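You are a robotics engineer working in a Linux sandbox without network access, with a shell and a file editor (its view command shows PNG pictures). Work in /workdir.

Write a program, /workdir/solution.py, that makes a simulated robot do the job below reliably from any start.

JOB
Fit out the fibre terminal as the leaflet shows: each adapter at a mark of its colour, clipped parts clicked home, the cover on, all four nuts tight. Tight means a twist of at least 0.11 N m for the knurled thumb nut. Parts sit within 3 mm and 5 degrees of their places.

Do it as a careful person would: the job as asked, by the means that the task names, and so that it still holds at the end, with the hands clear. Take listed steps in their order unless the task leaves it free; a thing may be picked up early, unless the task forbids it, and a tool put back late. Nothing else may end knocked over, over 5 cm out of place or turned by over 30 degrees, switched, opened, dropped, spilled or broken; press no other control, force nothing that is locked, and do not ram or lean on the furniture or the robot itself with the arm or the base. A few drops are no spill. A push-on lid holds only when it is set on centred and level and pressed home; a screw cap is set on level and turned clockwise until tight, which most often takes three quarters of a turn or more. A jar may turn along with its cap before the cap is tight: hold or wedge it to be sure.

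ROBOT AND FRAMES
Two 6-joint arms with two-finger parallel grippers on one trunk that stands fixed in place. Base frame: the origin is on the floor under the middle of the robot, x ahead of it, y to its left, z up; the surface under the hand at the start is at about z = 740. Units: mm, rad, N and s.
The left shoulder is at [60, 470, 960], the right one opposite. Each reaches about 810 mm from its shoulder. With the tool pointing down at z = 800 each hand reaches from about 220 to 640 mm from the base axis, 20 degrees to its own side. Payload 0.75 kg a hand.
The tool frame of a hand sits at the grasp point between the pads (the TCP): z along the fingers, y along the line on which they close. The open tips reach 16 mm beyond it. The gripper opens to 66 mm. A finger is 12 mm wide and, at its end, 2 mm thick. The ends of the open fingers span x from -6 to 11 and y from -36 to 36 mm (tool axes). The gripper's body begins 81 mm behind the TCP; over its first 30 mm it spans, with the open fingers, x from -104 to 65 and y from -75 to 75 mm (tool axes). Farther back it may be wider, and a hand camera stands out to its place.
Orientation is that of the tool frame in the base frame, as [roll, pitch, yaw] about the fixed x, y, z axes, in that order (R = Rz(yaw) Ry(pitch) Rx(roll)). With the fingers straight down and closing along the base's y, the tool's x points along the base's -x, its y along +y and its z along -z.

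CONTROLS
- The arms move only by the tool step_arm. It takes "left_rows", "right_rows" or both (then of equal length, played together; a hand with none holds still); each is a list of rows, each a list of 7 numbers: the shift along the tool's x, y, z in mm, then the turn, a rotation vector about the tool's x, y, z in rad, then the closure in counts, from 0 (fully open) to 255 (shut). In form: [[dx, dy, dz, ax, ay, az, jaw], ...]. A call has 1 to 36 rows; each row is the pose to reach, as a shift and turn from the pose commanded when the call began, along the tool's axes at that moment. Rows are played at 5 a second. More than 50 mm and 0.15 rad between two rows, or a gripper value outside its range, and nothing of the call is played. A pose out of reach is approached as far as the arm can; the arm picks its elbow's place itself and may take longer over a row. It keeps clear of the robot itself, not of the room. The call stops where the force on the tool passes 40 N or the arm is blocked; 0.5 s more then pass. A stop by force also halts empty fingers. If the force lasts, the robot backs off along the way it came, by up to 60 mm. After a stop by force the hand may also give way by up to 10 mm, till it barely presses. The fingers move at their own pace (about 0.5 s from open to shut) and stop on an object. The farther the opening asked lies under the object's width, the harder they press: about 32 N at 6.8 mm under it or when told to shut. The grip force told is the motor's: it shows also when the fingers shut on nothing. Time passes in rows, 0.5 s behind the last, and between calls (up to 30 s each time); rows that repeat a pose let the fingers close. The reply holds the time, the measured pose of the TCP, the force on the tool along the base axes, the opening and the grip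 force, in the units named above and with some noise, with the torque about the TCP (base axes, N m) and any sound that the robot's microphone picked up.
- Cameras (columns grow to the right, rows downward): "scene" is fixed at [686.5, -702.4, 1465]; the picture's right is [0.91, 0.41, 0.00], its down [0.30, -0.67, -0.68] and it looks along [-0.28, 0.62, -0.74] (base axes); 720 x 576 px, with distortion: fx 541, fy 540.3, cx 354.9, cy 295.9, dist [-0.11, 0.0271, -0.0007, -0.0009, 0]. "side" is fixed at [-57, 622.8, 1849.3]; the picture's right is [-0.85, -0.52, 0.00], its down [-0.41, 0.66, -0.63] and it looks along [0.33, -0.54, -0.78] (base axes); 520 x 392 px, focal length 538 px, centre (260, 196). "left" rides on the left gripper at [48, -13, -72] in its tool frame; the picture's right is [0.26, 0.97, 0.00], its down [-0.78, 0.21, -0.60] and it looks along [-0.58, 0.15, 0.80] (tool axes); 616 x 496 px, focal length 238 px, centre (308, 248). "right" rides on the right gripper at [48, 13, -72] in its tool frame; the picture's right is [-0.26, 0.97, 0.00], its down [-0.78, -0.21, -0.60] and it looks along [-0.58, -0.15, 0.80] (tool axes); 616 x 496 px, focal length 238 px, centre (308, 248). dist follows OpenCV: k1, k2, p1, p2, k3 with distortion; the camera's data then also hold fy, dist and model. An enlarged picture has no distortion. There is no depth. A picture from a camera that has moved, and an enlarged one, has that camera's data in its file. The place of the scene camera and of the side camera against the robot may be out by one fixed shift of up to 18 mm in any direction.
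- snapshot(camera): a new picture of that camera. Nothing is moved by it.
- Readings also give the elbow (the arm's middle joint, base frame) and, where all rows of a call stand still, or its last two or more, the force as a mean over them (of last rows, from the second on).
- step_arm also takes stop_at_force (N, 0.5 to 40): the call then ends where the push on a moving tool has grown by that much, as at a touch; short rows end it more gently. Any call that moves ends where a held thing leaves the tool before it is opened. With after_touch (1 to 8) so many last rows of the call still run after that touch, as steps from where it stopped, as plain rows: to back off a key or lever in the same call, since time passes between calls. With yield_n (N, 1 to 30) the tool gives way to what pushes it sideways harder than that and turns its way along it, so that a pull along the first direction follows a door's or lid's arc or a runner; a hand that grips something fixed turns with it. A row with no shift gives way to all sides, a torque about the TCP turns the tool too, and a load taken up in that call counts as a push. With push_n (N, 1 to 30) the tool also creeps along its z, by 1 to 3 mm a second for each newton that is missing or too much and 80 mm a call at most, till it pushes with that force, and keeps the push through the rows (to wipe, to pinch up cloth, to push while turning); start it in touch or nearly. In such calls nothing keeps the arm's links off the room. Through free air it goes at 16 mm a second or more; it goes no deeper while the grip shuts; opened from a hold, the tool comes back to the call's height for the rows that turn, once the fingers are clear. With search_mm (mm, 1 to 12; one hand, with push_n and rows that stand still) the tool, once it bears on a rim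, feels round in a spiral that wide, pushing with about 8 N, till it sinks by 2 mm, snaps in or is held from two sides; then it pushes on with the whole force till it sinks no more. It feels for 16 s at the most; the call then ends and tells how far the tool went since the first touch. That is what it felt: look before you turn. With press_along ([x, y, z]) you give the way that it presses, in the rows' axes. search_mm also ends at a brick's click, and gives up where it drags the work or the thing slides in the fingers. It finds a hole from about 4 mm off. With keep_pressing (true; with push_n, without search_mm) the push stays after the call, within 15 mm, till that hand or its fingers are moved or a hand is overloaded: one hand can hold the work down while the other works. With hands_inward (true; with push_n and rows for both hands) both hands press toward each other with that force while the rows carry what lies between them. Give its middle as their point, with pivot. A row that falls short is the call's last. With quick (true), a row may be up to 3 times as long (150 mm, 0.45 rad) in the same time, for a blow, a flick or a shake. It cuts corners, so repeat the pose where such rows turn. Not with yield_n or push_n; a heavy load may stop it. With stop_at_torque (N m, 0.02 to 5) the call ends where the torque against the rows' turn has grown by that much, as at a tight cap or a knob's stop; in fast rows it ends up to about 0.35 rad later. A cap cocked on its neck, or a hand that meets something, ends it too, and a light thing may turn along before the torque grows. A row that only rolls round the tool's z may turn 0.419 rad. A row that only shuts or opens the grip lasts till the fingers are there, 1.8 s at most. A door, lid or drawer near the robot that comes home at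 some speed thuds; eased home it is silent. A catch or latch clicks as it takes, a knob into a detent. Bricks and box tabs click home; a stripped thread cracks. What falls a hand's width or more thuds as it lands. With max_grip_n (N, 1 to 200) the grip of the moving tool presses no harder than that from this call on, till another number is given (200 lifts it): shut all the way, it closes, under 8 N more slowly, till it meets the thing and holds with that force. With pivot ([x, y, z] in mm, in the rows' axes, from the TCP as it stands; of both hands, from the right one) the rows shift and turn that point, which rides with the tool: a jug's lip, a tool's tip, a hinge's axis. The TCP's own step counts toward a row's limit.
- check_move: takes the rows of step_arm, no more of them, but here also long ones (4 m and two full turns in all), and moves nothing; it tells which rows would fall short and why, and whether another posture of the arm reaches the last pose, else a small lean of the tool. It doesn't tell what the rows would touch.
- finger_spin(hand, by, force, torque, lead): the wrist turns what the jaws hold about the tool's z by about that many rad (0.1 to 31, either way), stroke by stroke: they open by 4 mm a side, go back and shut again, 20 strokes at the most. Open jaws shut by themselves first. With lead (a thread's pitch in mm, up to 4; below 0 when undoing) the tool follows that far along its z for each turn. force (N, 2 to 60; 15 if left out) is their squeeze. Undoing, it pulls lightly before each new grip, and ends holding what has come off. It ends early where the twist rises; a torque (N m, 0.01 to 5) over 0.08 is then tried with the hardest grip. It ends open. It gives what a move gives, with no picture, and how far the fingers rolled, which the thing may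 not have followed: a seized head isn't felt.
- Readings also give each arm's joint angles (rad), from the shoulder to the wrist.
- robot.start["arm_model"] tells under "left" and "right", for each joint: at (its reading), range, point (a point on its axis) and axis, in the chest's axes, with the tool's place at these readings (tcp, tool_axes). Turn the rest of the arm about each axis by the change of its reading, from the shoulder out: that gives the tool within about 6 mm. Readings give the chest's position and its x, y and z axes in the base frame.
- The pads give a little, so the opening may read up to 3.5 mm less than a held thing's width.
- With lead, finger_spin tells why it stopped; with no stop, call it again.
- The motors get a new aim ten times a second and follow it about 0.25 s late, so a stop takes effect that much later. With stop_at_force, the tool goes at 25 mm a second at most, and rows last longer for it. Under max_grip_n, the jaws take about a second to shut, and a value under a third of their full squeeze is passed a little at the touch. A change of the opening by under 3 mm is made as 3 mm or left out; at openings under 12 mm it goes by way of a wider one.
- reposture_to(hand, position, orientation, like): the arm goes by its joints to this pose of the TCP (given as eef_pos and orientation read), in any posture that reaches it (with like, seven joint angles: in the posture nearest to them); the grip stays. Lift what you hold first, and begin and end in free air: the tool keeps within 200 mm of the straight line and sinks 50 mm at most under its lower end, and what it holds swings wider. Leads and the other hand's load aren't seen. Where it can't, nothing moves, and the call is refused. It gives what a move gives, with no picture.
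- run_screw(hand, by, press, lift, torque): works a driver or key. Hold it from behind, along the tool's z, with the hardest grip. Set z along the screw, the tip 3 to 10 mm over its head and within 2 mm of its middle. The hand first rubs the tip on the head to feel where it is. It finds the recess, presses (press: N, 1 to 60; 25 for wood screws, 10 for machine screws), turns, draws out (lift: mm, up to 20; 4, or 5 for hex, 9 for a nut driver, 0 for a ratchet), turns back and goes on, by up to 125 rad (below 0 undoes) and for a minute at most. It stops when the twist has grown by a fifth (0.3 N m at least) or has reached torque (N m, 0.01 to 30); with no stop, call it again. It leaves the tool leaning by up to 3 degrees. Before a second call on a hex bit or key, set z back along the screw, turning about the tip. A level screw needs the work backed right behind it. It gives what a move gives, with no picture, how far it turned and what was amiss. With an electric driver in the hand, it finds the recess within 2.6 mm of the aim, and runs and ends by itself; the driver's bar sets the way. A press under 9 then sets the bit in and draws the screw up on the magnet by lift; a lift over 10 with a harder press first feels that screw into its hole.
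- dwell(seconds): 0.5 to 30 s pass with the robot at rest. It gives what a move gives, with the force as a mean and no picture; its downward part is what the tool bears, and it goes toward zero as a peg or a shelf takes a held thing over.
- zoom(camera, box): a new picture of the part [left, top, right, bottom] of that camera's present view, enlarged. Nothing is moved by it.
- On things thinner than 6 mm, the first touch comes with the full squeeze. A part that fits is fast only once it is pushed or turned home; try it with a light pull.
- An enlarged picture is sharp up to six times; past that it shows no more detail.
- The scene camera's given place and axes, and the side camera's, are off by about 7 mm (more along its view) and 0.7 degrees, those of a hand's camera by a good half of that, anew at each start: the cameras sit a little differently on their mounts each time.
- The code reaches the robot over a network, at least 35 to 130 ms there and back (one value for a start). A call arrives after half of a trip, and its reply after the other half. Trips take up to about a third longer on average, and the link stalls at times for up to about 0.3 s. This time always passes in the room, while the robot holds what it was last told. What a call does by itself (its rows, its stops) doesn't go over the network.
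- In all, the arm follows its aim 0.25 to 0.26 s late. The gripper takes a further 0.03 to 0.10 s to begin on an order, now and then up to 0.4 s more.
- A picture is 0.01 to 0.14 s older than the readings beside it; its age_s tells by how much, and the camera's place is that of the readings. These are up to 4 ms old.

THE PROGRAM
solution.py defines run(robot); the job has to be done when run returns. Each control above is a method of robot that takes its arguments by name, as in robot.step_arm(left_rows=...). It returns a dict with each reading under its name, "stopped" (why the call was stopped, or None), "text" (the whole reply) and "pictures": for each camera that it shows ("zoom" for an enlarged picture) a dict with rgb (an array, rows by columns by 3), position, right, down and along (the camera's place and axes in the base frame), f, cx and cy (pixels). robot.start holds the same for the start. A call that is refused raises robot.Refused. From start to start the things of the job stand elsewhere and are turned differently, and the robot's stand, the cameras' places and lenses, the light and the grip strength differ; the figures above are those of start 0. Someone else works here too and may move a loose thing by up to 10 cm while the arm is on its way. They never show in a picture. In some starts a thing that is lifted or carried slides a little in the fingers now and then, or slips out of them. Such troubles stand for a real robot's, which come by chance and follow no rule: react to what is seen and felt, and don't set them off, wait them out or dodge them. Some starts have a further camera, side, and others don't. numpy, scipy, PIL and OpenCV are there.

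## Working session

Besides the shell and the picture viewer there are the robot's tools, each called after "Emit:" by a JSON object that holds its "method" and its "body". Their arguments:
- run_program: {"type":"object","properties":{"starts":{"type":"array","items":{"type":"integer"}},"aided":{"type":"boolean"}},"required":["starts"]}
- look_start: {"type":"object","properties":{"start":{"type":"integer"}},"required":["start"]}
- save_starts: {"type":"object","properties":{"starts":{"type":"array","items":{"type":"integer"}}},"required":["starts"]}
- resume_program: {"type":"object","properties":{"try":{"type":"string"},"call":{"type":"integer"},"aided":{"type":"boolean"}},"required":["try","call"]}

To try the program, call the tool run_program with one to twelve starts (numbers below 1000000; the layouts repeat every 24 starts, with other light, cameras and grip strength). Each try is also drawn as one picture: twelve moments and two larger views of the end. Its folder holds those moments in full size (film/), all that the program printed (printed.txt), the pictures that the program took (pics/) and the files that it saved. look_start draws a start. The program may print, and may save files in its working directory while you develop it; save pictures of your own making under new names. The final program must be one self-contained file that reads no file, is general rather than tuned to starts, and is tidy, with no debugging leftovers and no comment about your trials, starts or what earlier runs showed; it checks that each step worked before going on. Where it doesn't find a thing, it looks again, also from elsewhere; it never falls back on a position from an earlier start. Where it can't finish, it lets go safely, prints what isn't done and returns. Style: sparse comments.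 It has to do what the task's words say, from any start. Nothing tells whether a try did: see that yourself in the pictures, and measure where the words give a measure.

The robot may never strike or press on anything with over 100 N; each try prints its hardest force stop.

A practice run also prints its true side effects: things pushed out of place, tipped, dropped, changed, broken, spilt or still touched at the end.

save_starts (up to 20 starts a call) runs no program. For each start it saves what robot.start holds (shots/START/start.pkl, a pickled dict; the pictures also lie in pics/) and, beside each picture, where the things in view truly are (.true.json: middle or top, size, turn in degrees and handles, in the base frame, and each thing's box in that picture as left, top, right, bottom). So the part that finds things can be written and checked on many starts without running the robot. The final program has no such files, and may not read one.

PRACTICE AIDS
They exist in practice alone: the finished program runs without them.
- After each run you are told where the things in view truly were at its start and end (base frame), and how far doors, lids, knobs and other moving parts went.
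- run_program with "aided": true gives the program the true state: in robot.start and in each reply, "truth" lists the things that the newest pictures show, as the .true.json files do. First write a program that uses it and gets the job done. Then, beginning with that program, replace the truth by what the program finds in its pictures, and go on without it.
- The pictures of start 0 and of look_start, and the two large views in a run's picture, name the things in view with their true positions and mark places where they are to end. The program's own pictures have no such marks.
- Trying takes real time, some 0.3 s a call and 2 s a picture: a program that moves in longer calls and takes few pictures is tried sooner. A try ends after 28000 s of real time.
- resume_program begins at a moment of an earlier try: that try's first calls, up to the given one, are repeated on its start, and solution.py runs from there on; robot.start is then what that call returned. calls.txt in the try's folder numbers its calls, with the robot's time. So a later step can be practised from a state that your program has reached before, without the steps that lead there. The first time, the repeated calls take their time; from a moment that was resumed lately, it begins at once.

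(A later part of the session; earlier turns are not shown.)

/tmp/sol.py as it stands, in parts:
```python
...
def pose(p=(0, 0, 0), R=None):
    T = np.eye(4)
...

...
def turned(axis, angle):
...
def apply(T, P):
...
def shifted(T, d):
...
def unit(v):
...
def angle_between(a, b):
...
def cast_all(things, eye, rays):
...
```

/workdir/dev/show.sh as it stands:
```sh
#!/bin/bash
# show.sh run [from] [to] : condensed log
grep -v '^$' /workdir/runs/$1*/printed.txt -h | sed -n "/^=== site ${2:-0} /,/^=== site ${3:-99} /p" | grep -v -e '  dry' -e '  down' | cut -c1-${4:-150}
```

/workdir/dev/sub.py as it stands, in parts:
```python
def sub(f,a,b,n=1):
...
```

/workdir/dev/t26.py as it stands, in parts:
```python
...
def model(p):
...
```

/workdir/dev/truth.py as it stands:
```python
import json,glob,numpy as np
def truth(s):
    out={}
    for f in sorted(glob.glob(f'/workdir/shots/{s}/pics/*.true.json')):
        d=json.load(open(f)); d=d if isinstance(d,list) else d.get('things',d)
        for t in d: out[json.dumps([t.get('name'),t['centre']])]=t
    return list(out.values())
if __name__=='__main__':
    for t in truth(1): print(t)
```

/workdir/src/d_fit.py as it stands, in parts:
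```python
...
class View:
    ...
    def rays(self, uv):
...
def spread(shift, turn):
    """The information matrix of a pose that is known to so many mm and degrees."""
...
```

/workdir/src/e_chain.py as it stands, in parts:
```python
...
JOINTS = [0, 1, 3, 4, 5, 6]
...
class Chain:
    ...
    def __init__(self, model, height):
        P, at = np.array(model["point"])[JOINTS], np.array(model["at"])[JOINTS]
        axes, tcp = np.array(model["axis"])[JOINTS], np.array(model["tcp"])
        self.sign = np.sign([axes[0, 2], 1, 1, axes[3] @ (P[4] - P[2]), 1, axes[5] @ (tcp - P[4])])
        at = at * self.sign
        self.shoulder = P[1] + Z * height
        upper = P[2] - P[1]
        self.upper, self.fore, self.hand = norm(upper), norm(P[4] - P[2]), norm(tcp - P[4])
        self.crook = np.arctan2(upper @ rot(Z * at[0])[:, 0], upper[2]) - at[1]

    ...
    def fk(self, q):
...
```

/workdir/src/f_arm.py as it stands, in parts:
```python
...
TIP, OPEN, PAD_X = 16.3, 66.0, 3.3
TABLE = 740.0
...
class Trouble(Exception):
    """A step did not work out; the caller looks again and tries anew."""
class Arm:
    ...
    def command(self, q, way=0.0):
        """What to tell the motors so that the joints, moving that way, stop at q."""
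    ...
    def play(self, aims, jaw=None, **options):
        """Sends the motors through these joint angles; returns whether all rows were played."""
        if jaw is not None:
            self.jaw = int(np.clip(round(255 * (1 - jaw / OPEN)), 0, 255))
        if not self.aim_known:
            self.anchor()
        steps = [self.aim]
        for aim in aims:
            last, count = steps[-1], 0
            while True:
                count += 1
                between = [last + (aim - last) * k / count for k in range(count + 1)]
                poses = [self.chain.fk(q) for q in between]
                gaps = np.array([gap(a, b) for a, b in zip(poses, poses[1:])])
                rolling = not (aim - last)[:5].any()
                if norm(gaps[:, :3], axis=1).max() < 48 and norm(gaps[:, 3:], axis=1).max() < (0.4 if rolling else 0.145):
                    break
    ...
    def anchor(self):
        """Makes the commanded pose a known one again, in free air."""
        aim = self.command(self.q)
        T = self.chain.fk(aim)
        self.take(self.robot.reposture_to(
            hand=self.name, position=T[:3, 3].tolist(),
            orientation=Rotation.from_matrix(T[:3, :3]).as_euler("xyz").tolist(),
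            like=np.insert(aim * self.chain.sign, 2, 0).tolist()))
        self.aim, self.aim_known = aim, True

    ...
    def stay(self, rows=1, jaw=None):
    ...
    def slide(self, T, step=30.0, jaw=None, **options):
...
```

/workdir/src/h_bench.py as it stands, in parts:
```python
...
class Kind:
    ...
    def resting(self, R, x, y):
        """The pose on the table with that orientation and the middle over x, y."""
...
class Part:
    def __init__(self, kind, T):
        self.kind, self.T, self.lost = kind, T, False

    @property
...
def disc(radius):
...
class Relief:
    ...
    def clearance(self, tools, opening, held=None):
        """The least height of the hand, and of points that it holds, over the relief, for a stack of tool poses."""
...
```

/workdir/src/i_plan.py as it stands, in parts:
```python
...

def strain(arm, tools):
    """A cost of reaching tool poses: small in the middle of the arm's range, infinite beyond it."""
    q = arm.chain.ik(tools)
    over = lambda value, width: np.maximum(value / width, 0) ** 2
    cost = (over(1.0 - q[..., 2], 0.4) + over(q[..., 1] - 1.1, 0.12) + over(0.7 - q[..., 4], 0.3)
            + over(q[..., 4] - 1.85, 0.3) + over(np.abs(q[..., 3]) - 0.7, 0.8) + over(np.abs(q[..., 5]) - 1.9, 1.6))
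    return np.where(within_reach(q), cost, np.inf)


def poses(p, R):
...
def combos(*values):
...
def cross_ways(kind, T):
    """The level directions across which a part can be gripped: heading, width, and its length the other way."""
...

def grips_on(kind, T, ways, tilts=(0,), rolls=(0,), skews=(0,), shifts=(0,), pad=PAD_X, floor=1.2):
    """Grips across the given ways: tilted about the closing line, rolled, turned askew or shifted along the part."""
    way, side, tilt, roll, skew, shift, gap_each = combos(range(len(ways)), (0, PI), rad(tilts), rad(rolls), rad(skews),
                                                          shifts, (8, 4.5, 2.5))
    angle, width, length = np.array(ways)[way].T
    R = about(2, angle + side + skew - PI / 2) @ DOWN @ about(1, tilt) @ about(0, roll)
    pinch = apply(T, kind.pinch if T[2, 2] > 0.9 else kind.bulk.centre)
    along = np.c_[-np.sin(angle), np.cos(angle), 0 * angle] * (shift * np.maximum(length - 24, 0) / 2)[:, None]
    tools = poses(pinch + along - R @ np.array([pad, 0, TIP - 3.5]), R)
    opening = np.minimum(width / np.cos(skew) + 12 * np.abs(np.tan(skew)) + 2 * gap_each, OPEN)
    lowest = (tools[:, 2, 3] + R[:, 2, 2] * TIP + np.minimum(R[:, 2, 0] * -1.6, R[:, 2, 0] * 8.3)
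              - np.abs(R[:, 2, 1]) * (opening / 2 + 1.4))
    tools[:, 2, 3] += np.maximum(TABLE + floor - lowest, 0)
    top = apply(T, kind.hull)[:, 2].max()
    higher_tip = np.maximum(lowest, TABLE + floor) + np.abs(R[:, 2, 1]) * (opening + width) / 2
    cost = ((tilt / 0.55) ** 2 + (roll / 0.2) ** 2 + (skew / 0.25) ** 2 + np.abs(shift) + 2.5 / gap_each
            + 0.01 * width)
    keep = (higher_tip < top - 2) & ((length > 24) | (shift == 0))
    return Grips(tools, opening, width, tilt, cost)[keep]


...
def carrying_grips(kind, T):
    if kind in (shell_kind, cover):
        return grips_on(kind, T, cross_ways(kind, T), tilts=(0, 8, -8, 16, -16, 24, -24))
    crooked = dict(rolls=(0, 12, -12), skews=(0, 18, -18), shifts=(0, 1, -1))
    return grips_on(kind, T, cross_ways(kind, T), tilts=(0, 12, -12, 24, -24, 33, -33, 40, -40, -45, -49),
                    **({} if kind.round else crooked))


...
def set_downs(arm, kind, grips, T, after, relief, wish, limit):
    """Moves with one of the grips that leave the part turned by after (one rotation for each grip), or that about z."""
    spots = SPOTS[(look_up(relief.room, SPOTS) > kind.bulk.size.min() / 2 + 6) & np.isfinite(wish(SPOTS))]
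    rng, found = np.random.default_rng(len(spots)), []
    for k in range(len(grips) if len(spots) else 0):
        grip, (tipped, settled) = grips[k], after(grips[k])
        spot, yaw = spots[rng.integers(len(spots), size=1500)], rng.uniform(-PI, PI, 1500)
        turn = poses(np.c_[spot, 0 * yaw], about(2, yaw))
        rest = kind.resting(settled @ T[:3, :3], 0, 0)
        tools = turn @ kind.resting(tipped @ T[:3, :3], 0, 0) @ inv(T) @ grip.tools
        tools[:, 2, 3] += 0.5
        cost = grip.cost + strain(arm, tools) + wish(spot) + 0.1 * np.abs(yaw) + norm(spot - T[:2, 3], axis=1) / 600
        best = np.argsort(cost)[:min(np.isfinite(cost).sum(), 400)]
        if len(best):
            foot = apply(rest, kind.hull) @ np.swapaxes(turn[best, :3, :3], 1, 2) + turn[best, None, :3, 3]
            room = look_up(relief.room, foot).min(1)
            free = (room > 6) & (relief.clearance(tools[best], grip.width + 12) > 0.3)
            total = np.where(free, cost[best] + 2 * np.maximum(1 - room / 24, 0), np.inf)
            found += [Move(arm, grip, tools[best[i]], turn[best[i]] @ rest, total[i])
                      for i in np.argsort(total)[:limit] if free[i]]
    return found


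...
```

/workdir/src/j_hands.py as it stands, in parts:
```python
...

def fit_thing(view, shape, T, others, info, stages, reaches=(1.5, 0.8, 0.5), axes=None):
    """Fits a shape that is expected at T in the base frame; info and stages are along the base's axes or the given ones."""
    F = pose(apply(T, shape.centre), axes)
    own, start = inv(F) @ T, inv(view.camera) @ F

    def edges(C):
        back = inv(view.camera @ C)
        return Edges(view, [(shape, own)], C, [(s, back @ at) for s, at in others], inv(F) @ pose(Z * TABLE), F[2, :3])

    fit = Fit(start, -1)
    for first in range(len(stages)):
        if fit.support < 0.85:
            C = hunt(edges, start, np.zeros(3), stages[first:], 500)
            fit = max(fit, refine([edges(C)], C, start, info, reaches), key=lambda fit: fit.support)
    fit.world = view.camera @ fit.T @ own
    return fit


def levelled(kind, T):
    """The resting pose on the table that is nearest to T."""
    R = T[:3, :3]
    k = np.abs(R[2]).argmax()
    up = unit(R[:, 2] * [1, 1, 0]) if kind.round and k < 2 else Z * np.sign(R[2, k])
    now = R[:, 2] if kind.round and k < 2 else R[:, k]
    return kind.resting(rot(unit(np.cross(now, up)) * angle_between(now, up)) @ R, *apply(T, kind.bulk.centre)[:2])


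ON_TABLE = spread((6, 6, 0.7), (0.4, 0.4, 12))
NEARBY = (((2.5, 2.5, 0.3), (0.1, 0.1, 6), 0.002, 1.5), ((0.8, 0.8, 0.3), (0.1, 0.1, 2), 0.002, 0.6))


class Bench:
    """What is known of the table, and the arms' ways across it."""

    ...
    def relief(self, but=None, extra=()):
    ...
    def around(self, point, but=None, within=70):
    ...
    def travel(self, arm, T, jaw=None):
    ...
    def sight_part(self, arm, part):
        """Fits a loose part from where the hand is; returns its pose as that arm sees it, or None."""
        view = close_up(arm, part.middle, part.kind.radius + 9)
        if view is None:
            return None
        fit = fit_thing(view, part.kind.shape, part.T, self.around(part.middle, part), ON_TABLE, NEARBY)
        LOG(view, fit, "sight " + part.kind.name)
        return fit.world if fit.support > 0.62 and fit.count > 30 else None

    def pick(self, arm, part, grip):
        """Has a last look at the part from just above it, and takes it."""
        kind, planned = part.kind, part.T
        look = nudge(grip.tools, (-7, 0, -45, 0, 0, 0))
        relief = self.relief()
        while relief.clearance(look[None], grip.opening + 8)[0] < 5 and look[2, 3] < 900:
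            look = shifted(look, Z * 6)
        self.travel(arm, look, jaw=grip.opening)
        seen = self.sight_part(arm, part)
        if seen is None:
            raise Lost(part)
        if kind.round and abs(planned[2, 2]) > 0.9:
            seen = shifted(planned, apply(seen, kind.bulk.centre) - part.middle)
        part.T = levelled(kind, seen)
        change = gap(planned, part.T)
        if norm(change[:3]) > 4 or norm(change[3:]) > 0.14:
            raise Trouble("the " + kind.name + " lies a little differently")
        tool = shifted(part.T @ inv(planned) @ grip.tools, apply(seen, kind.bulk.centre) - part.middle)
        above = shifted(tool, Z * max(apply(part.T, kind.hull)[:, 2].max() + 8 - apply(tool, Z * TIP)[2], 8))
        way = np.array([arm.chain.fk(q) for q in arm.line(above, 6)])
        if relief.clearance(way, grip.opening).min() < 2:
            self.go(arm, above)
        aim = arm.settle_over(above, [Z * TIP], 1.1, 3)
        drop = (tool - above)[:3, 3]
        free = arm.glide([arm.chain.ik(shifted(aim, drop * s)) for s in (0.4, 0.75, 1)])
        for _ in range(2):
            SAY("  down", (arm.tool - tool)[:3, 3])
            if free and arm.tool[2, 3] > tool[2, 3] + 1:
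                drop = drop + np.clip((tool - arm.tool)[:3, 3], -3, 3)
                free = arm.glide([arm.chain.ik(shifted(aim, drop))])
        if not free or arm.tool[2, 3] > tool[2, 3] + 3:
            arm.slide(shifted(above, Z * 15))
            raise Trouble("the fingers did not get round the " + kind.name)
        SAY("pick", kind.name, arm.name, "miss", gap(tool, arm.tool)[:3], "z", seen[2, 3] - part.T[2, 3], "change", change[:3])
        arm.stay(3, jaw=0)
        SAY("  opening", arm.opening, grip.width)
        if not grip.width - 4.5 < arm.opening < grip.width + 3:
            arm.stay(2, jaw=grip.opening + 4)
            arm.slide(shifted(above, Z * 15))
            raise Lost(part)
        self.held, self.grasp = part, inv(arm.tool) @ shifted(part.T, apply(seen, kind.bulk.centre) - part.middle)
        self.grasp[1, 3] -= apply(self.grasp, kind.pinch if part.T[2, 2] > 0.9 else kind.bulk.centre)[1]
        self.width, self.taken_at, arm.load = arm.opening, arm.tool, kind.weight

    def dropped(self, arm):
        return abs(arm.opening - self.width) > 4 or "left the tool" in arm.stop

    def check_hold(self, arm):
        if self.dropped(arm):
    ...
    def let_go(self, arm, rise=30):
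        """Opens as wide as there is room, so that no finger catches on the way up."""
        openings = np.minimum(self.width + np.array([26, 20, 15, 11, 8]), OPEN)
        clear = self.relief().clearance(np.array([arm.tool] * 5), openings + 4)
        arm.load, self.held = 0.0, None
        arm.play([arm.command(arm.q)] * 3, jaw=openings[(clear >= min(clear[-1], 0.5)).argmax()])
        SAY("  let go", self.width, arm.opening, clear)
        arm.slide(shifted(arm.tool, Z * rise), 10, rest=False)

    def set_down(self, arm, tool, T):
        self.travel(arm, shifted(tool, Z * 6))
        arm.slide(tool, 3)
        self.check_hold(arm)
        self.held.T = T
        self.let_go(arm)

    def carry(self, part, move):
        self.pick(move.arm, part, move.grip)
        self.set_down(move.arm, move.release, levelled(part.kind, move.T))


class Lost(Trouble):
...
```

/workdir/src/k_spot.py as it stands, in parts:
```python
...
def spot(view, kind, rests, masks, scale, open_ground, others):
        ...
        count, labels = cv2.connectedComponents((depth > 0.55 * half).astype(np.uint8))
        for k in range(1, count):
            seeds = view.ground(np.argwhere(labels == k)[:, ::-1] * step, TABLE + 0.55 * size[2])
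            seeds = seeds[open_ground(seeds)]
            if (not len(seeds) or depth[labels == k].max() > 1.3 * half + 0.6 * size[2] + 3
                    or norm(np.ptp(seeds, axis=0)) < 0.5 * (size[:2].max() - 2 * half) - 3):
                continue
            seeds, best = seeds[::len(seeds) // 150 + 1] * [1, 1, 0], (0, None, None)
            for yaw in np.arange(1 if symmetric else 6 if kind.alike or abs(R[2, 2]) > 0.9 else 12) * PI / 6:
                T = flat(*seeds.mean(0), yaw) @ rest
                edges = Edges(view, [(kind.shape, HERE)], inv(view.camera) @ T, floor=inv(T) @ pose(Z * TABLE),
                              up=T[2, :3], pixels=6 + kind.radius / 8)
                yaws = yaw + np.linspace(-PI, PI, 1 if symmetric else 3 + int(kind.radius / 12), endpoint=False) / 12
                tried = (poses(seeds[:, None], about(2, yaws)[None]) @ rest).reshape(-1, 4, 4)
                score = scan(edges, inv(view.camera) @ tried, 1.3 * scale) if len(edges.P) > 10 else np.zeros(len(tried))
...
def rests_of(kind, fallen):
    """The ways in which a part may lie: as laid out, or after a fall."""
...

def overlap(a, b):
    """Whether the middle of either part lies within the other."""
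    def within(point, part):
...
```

```bash
cd /workdir/dev; python3 - <<'E'
from truth import truth
import numpy as np
for s in range(20):
    t=truth(s); sh=[x for x in t if 'shell' in x['name']][0]['centre']
    c=np.array([x['centre'] for x in t if 'cover' not in x['name']])
    print(s,sh[:2],'dy',(c[:,1]-sh[1]).min(),(c[:,1]-sh[1]).max(),'x',c[:,0].min(),c[:,0].max(),end=' | ' if s%2==0 else '\n')
E
cd ..; for r in 032_start3 032_start2; do dev/show.sh $r 12 14 120 | grep '^spin\|wind\|shell' | awk '/^spin/{printf "s%s/%s ",$2,$(NF-1)} /wind/{printf "w%s/%s ",$2,$3} /shell/{gsub(/[][]/," "); printf "(%s) ",$NF} END{print ""}'; done
```

```text
0 [413.0, -148.0] dy -185.0 386.0 x 223.0 551.0 | 1 [454.0, -150.0] dy -237.0 378.0 x 264.0 656.0
2 [460.0, -70.0] dy -185.0 315.0 x 271.0 631.0 | 3 [461.0, -176.0] dy -281.0 307.0 x 278.0 620.0
4 [460.0, -70.0] dy -330.0 354.0 x 259.0 583.0 | 5 [410.0, -120.0] dy -144.0 363.0 x 231.0 582.0
6 [437.0, -79.0] dy -184.0 369.0 x 282.0 592.0 | 7 [405.0, -105.0] dy -182.0 343.0 x 225.0 637.0
8 [425.0, -151.0] dy -125.0 364.0 x 214.0 552.0 | 9 [445.0, -156.0] dy -167.0 294.0 x 265.0 637.0
10 [410.0, -120.0] dy -353.0 362.0 x 235.0 561.0 | 11 [410.0, -120.0] dy -271.0 363.0 x 230.0 610.0
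12 [456.0, -166.0] dy -262.0 342.0 x 273.0 632.0 | 13 [410.0, -20.0] dy -227.0 369.0 x 230.0 595.0
14 [376.0, -145.0] dy -294.0 372.0 x 237.0 538.0 | 15 [451.0, -48.0] dy -167.0 327.0 x 291.0 691.0
16 [419.0, -100.0] dy -222.0 369.0 x 222.0 512.0 | 17 [410.0, -120.0] dy -213.0 345.0 x 223.0 684.0
18 [410.0, 30.0] dy -261.0 362.0 x 233.0 598.0 | 19 [413.0, -6.0] dy -286.0 326.0 x 218.0 537.0
(0.17) s2.90/0.10 s8.49/0.13 (0.31) s14.08/0.15 (0.1) s19.66/0.19 (-0.13) s25.24/0.15 (0.07) s30.83/0.15 (0.06) s36.41/0.17 (0.19) s37.29/0.11 (-0.06) w37.49/-0.01 w37.69/-0.01 w37.88/0.14 w38.08/0.07 w38.27/0.28 w38.47/0.36 (-0.22) (-0.03) (-0.1) s3.00/0.12 s8.59/0.20 (0.11) s14.17/0.15 (-0.03) s19.75/0.20 (0.03) s25.34/0.19 (-0.11) s30.92/0.17 (-0.13) s36.50/0.18 (-0.12) s37.28/0.10 (-0.75) w37.48/0.05 w37.67/-0.02 w37.87/0.04 w38.07/0.03 w38.27/0.13 w38.47/0.17 w38.66/0.28 w38.85/0.46 (-0.14) (-0.01) 
(0.09) s3.60/0.12 s9.19/0.12 (0.07) s14.78/0.11 (0.07) s20.37/0.17 (0.01) s25.95/0.17 (0.35) s31.54/0.10 (-0.01) s37.12/0.10 (0.25) w37.31/0.06 w37.51/0.07 w37.71/0.02 w37.91/0.15 w38.11/0.19 w38.30/0.19 w38.50/0.30 w38.70/0.30 (-0.06) (-0.01) (-0.04) s3.71/0.11 s9.30/0.08 (0.26) s14.89/0.10 (-0.04) s20.47/0.16 (0.39) s26.06/0.16 (0.05) s31.65/0.09 (0.05) s37.23/0.15 (0.55) w37.41/0.07 w37.61/0.04 w37.81/0.07 w38.01/0.11 w38.20/0.13 w38.40/0.20 w38.60/0.28 w38.79/0.35 (0.07) (-0.11) 
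```

```bash
cd /workdir; grep -v '^$' runs/032_start2/printed.txt | sed -n '/^=== site 9 /,/^=== site 10 /p' | sed -n '/shell 0/,$p' | grep 'dry\|tap ' | cut -c1-70 | head -24;  grep -v '^$' runs/031_start5/printed.txt | sed -n '/^=== site 19 /,$p' | sed -n '/shell 0/,$p' | grep 'dry\|tap ' | cut -c1-70 | head -24
```

```text
   dry [-0.4   0.46  0.16  0.02  0.    0.14]
   dry [-0.23  0.34  0.17 -0.19  0.01  0.11]
  tap [ 0.08 -2.16 15.19] entry 14.90 [ -6.  -10.    7.3] []
   dry [ 0.33  0.84  2.14 -0.24 -0.1   0.07]
   dry [ 0.19 -0.34 -1.86 -0.12 -0.03 -0.  ]
  tap [ 0.53 -1.77 14.97] entry 14.90 [-5.6 -8.5  7.8] []
   dry [ 0.07 -1.4  -0.43  0.14 -0.06 -0.09]
   dry [-0.47  1.89 -0.71 -0.47 -0.13  0.4 ]
   dry [ 0.36  0.22  0.56 -0.01  0.14 -0.02]
  tap [ 0.65 -1.36 14.6 ] entry 14.90 [-2.6 -3.6  8.7] []
   dry [ 0.06  0.67 -0.68 -0.1   0.01  0.12]
   dry [-0.28  1.09  2.87 -0.38 -0.07  0.14]
   dry [-0.4  -0.51  0.13 -0.33 -0.08 -0.03]
  tap [ 0.15 -2.67 14.42] entry 14.90 [-0.1 -0.3  6. ] []
   dry [-1.5   0.75 -0.34 -0.13 -0.06  0.01]
   dry [ 1.03  0.3   3.19 -0.07 -0.03  0.07]
   dry [ 0.65  1.32  0.55 -0.57 -0.11  0.17]
   dry [ 1.48 -0.21 -1.71 -0.16  0.14 -0.02]
   dry [ 0.35 -1.94 -0.23  0.01 -0.03  0.07]
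  tap [-0.99 -1.77 14.39] entry 14.90 [-3.4 -4.3  7. ] []
   dry [-0.87 -0.58  0.06  0.08  0.09 -0.18]
   dry [-0.7   0.63  0.45 -0.21 -0.01  0.14]
   dry [ 0.13  0.54 -0.31  0.07  0.08  0.16]
  tap [ 0.72 -0.03 10.93] entry 14.90 [-1.8 -1.5  3.9] []
   dry [ 1.59  2.05  0.75 -0.25  0.    0.13]
   dry [ 0.75  1.06  0.65 -0.22 -0.15  0.09]
   dry [-0.88  0.36  0.14 -0.38 -0.07 -0.19]
   dry [-0.41 -1.19 -0.07 -0.27 -0.05 -0.13]
   dry [-0.56 -0.83 -1.65 -0.12 -0.04 -0.13]
  tap [-0.23 -2.02  6.83] entry 7.30 [-0.8 -1.8  7.4] []
   dry [-0.58  0.72 -0.15 -0.13 -0.09 -0.22]
   dry [ 0.3   0.62 -0.51 -0.06 -0.08 -0.  ]
   dry [ 0.37  0.87 -0.03 -0.29 -0.09 -0.01]
   dry [ 0.59  1.15  0.39 -0.43 -0.03  0.02]
   dry [ 0.68 -0.42  0.58 -0.21 -0.08  0.09]
  tap [ 1.04 -2.67  7.21] entry 7.30 [2.5 1.  8.6] []
   dry [-0.48  0.72 -0.2  -0.04 -0.12 -0.04]
   dry [-0.26  1.02  1.44 -0.24 -0.08 -0.08]
   dry [ 0.32  0.18  0.35 -0.23  0.02  0.06]
  tap [ 0.57 -1.36  6.93] entry 7.30 [-2.2 -2.8  8.8] []
   dry [-0.13  0.67  0.76 -0.22 -0.07 -0.13]
   dry [-0.    0.74 -0.86 -0.05 -0.05 -0.11]
   dry [-0.    0.04  0.68 -0.22 -0.13 -0.07]
  tap [ 0.62 -1.98  7.2 ] entry 7.30 [0.3 2.3 7.6] []
   dry [ 0.02  0.42 -0.29 -0.14 -0.11 -0.08]
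  tap [ 0.24 -1.01  7.2 ] entry 7.30 [1.7 2.5 5.7] []
   dry [-0.34  1.43  0.39 -0.35 -0.09 -0.05]
   dry [-0.13  1.2   0.72 -0.38 -0.07 -0.15]
```

```bash
cd /workdir; cp -r src bak/src_ctx8a; cd dev; python3 - <<'E'
from sub import sub
# joint limits
sub('e_chain.py',"""        at = at * self.sign
""","""        at = at * self.sign
        self.limits = np.sort(np.array(model["range"])[JOINTS].T * self.sign, 0) + [[0.01], [-0.01]]
""")
sub('f_arm.py',"        for aim in aims:\n            last, count","        for aim in np.clip(aims, *self.chain.limits):\n            last, count")
sub('f_arm.py',"        aim = self.command(self.q)\n        T = self.chain.fk(aim)","        aim = np.clip(self.command(self.q), *self.chain.limits)\n        T = self.chain.fk(aim)")

# parts
sub('h_bench.py',"""    def __init__(self, kind, T):
        self.kind, self.T, self.lost = kind, T, False
""","""    \"\"\"A perched part lies on or against something, not flat on the table.\"\"\"

    def __init__(self, kind, T, perched=False):
        self.kind, self.T, self.perched, self.lost = kind, T, perched, False
""")

# grips
sub('i_plan.py',"""shifts=(0,), pad=PAD_X, floor=1.2):
    \"\"\"Grips across the given ways: tilted about the closing line, rolled, turned askew or shifted along the part.\"\"\"
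    way, side, tilt, roll, skew, shift, gap_each = combos(range(len(ways)), (0, PI), rad(tilts), rad(rolls), rad(skews),
                                                          shifts, (8, 4.5, 2.5))
""","""shifts=(0,), lifts=(0,), pad=PAD_X):
    \"\"\"Grips across the given ways: tilted about the closing line, rolled, askew, shifted along the part or higher up.\"\"\"
    way, side, tilt, roll, skew, shift, lift, gap_each = combos(range(len(ways)), (0, PI), rad(tilts), rad(rolls),
                                                                rad(skews), shifts, lifts, (8, 4.5, 2.5))
    floor, slant = 1.2, np.sqrt(max(1 - np.max(T[2, :3] ** 2), 0)) * kind.spans.min()
""")
sub('i_plan.py',"    tools = poses(pinch + along - R @ np.array([pad, 0, TIP - 3.5]), R)\n    opening = np.minimum(width / np.cos(skew) + 12 * np.abs(np.tan(skew)) + 2 * gap_each, OPEN)",
"    tools = poses(pinch + along + lift[:, None] * Z - R @ np.array([pad, 0, TIP - 3.5]), R)\n    opening = np.minimum(width / np.cos(skew) + 12 * np.abs(np.tan(skew)) + slant + 2 * gap_each, OPEN)")
sub('i_plan.py',"            + 0.01 * width)","            + 0.01 * width + lift / 2.5)")
sub('i_plan.py',"""    crooked = dict(rolls=(0, 12, -12), skews=(0, 18, -18), shifts=(0, 1, -1))
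    return grips_on(kind, T, cross_ways(kind, T), tilts=(0, 12, -12, 24, -24, 33, -33, 40, -40, -45, -49),
                    **({} if kind.round else crooked))
""","""    crooked = {} if kind.round else dict(rolls=(0, 12, -12), skews=(0, 18, -18), shifts=(0, 1, -1))
    if not lies_flat(kind, T):
        return grips_on(kind, T, cross_ways(kind, T), (0, 14, -14, 28, -28, -40), lifts=(0, 2.5, 5), **crooked)
    return grips_on(kind, T, cross_ways(kind, T), (0, 12, -12, 24, -24, 33, -33, 40, -40, -45, -49), **crooked)
""")
sub('i_plan.py',"""def strain(arm, tools):""","""def levelled(kind, T):
    \"\"\"The resting pose on the table that is nearest to T.\"\"\"
    R = T[:3, :3]
    k = np.abs(R[2]).argmax()
    aside = kind.round and abs(R[2, 2]) < 0.7
    now, up = (R[:, 2], unit(R[:, 2] * [1, 1, 0])) if aside else (R[:, k], Z * np.sign(R[2, k]))
    return kind.resting(rot(unit(np.cross(now, up)) * angle_between(now, up)) @ R, *apply(T, kind.bulk.centre)[:2])


def lies_flat(kind, T, height=2.5, tilt=7):
    rest = levelled(kind, T)
    return apply(T, kind.bulk.centre)[2] < apply(rest, kind.bulk.centre)[2] + height and norm(gap(T, rest)[3:]) < rad(tilt)


def strain(arm, tools):""")
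s=open('../src/j_hands.py').read(); a=s.index('def levelled'); b=s.index('ON_TABLE =')
open('../src/j_hands.py','w').write(s[:a]+s[b:])
sub('i_plan.py',"    rng, found = np.random.default_rng(len(spots)), []","    rng, found = np.random.default_rng(len(spots) + int(10 * relief.whim)), []")
sub('i_plan.py',"        best = np.argsort(cost)[:min(np.isfinite(cost).sum(), 400)]","        cost += relief.whim * rng.random(1500)\n        best = np.argsort(cost)[:min(np.isfinite(cost).sum(), 400)]")

# hands
sub('j_hands.py',"""0.002, 0.6))

""","""0.002, 0.6))
ANYHOW = spread(6, 12), ((3, 11, 0.02, 1.6), (1, 3.5, 0.008, 0.7))

""")
sub('j_hands.py',"""        fit = fit_thing(view, part.kind.shape, part.T, self.around(part.middle, part), ON_TABLE, NEARBY)
""","""        fit = fit_thing(view, part.kind.shape, part.T, self.around(part.middle, part),
                        *(ANYHOW if part.perched else (ON_TABLE, NEARBY)))
""")
sub('j_hands.py',"""Has a last look at the part from just above it, and takes it.""","""Has a last look at the part from just above it and takes it, unless it lies a little differently.""")
sub('j_hands.py',"""        if seen is None:
            raise Lost(part)
        if kind.round and abs(planned[2, 2]) > 0.9:
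            seen = shifted(planned, apply(seen, kind.bulk.centre) - part.middle)
        part.T = levelled(kind, seen)
        change = gap(planned, part.T)
        if norm(change[:3]) > 4 or norm(change[3:]) > 0.14:
            raise Trouble("the " + kind.name + " lies a little differently")
""","""        if seen is None:
            self.mirages.append(part)
            raise Lost(part)
        if kind.round:
            seen = seen @ turned(Z, -gap(planned, seen)[5])
        part.T = seen if part.perched else levelled(kind, seen)
        change = gap(planned, part.T)
        if norm(change[:3]) > 4 or norm(change[3:]) > 0.14:
            SAY("  differently", change)
            return False
""")
sub('j_hands.py',"""        if not grip.width - 4.5 < arm.opening < grip.width + 3:
            arm.stay(2, jaw=grip.opening + 4)
            arm.slide(shifted(above, Z * 15))
            raise Lost(part)
""","""        if not (0.6 * kind.spans.min() < arm.opening if part.perched else -4.5 < arm.opening - grip.width < 3):
            arm.stay(2, jaw=grip.opening)
            arm.slide(shifted(above, Z * 15))
            self.mirages.append(part)
            raise Lost(part)
""")
sub('j_hands.py',"""arm.opening, arm.tool, kind.weight

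    def dropped(self, arm):
        return abs(arm.opening - self.width) > 4 or "left the tool" in arm.stop
""","""arm.opening, arm.tool, kind.weight
        return True

    def dropped(self, arm):
        return arm.opening < 0.5 * self.held.kind.spans.min() or "left the tool" in arm.stop
""")
sub('j_hands.py',"""        self.width, self.taken_at, arm.load = arm.opening, arm.tool, kind.weight""","""        self.taken_at, arm.load = arm.tool, kind.weight""")
sub('j_hands.py',"""        openings = np.minimum(self.width + np.array([26, 20, 15, 11, 8]), OPEN)
        clear = self.relief().clearance(np.array([arm.tool] * 5), openings + 4)
        arm.load, self.held = 0.0, None
        arm.play([arm.command(arm.q)] * 3, jaw=openings[(clear >= min(clear[-1], 0.5)).argmax()])
        SAY("  let go", self.width, arm.opening, clear)
""","""        openings = np.minimum(arm.opening + np.array([26, 20, 15, 11, 8]), OPEN)
        clear = self.relief().clearance(np.array([arm.tool] * 5), openings + 4)
        opening = openings[(clear >= min(clear[-1] - 0.3, 4)).argmax()]
        arm.load, self.held = 0.0, None
        arm.play([arm.command(arm.q)] * 4, jaw=opening)
        SAY("  let go", opening, arm.opening, clear)
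        if openings[-1] < arm.opening < opening - 2:
            arm.stay(3, jaw=arm.opening - 4)
""")
sub('j_hands.py',"""    def set_down(self, arm, tool, T):
        self.travel(arm, shifted(tool, Z * 6))
        arm.slide(tool, 3)
        self.check_hold(arm)
        self.held.T = T
        self.let_go(arm)

    def carry(self, part, move):
        self.pick(move.arm, part, move.grip)
        self.set_down(move.arm, move.release, levelled(part.kind, move.T))
""","""    def set_down(self, arm, tool):
        self.travel(arm, shifted(tool, Z * 6))
        arm.slide(tool, 3)
        self.check_hold(arm)
        self.let_go(arm)

    def carry(self, part, move):
        if not self.pick(move.arm, part, move.grip):
            return False
        self.set_down(move.arm, move.release)
        part.T, part.perched = levelled(part.kind, move.T), False
        return True
""")

# spotting
sub('k_spot.py',"""            for yaw in np.arange(1 if symmetric else 6 if kind.alike or abs(R[2, 2]) > 0.9 else 12) * PI / 6:""","""            for yaw in yaws_of(kind, R)[:1 if symmetric else None]:""")
sub('k_spot.py',"""def overlap(a, b):""","""def yaws_of(kind, R):
    return np.arange(6 if kind.alike or abs(R[2, 2]) > 0.9 else 12) * PI / 6


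def strays(view, kind, masks, scale, known):
    \"\"\"Pixels in the largest patches of a part's colour that the known things do not explain.\"\"\"
    material = BLACK if kind is splitter else kind.shape.material[0]
    alike = {BLUE: [MARK], GREEN: [MARK], BLACK: [HOLE, STEEL], SLATE: [BLACK, HOLE, STEEL]}.get(material, []) + [material]
    uv = np.stack(np.meshgrid(*(np.arange(0, n, 3) for n in view.size)), -1)
    shown = cast_all(known, view.eye, view.rays(uv).reshape(-1, 3) @ view.camera[:3, :3].T)[2].reshape(uv.shape[:2])
    explained = cv2.dilate((np.isin(shown, alike) | view.blind[::3, ::3]).astype(np.uint8), disc(int(0.6 * scale) + 1))
    novel = (masks[material][0][::3, ::3] > explained).astype(np.float32)
    density, found = cv2.GaussianBlur(novel, (0, 0), 0.13 * kind.radius * scale), []
    while len(found) < 3 and density.max() > (0.04 if kind is splitter else 0.2):
        found.append(uv.reshape(-1, 2)[density.argmax()])
        density[norm(uv - found[-1], axis=2) < 1.2 * kind.radius * scale] = 0
    return found


def fit_tumbled(view, kind, T, others):
    \"\"\"The best fit of a part that may lie in any way, with its middle about where T has it.\"\"\"
    middle, (info, stages) = apply(T, kind.shape.centre), ANYHOW
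    turns = [rot(CHANCE.normal(size=3) * 0.15) @ rot(Z * yaw) @ R for R in rests_of(kind, True) for yaw in yaws_of(kind, R)]
    wide = (1 + kind.radius / 6, 11, 0.025, 1.4 + kind.radius / 40)
    fits = []
    for R in [T[:3, :3]] * 4 + ([] if kind is cover else turns):
        start = pose(middle - R @ kind.shape.centre, R)
        fits.append(fit_thing(view, kind.shape, start, others * (kind is cover), spread(25, 25), (wide,) + stages, enough=0))
    fits = [fit_thing(view, kind.shape, fit.world, others, info, stages)
            for fit in sorted(fits, key=lambda fit: -fit.support)[:4]]
    most = max(fit.count for fit in fits)
    for fit in fits:
        fit.support *= min(fit.count / (0.7 * most + 10), 1) * (apply(fit.world, kind.shape.centre)[2] > TABLE)
    return max(fits, key=lambda fit: fit.support)


def overlap(a, b):""")
sub('j_hands.py',"reaches=(1.5, 0.8, 0.5), axes=None):","reaches=(1.5, 0.8, 0.5), axes=None, enough=0.85):")
sub('j_hands.py',"        if fit.support < 0.85:","        if fit.support < enough:")
E
grep -n "self.width" ../src/*.py; sed -n '/def look_for/,/def blueness/p' ../src/l_survey.py | head -5
```

```text
../src/i_plan.py:53:        self.tools, self.opening, self.width, self.tilt, self.cost = tools, opening, width, tilt, cost
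../src/i_plan.py:59:        return Grips(self.tools[i], self.opening[i], self.width[i], self.tilt[i], self.cost[i])
../src/i_plan.py:64:        grips = Grips(self.tools, self.opening, self.width, self.tilt, cost)[np.isfinite(cost)]
    def look_for(self, kinds, point, fallen=False, distance=400):
        """Parts of these kinds that show round a point and are not known yet, each with its support."""
        found = self.outlook(self.arms, point, distance, yaws=(0, 0.3, -0.3))
        found = found or self.outlook(self.arms, point, distance - 70)
        if found is None:
```

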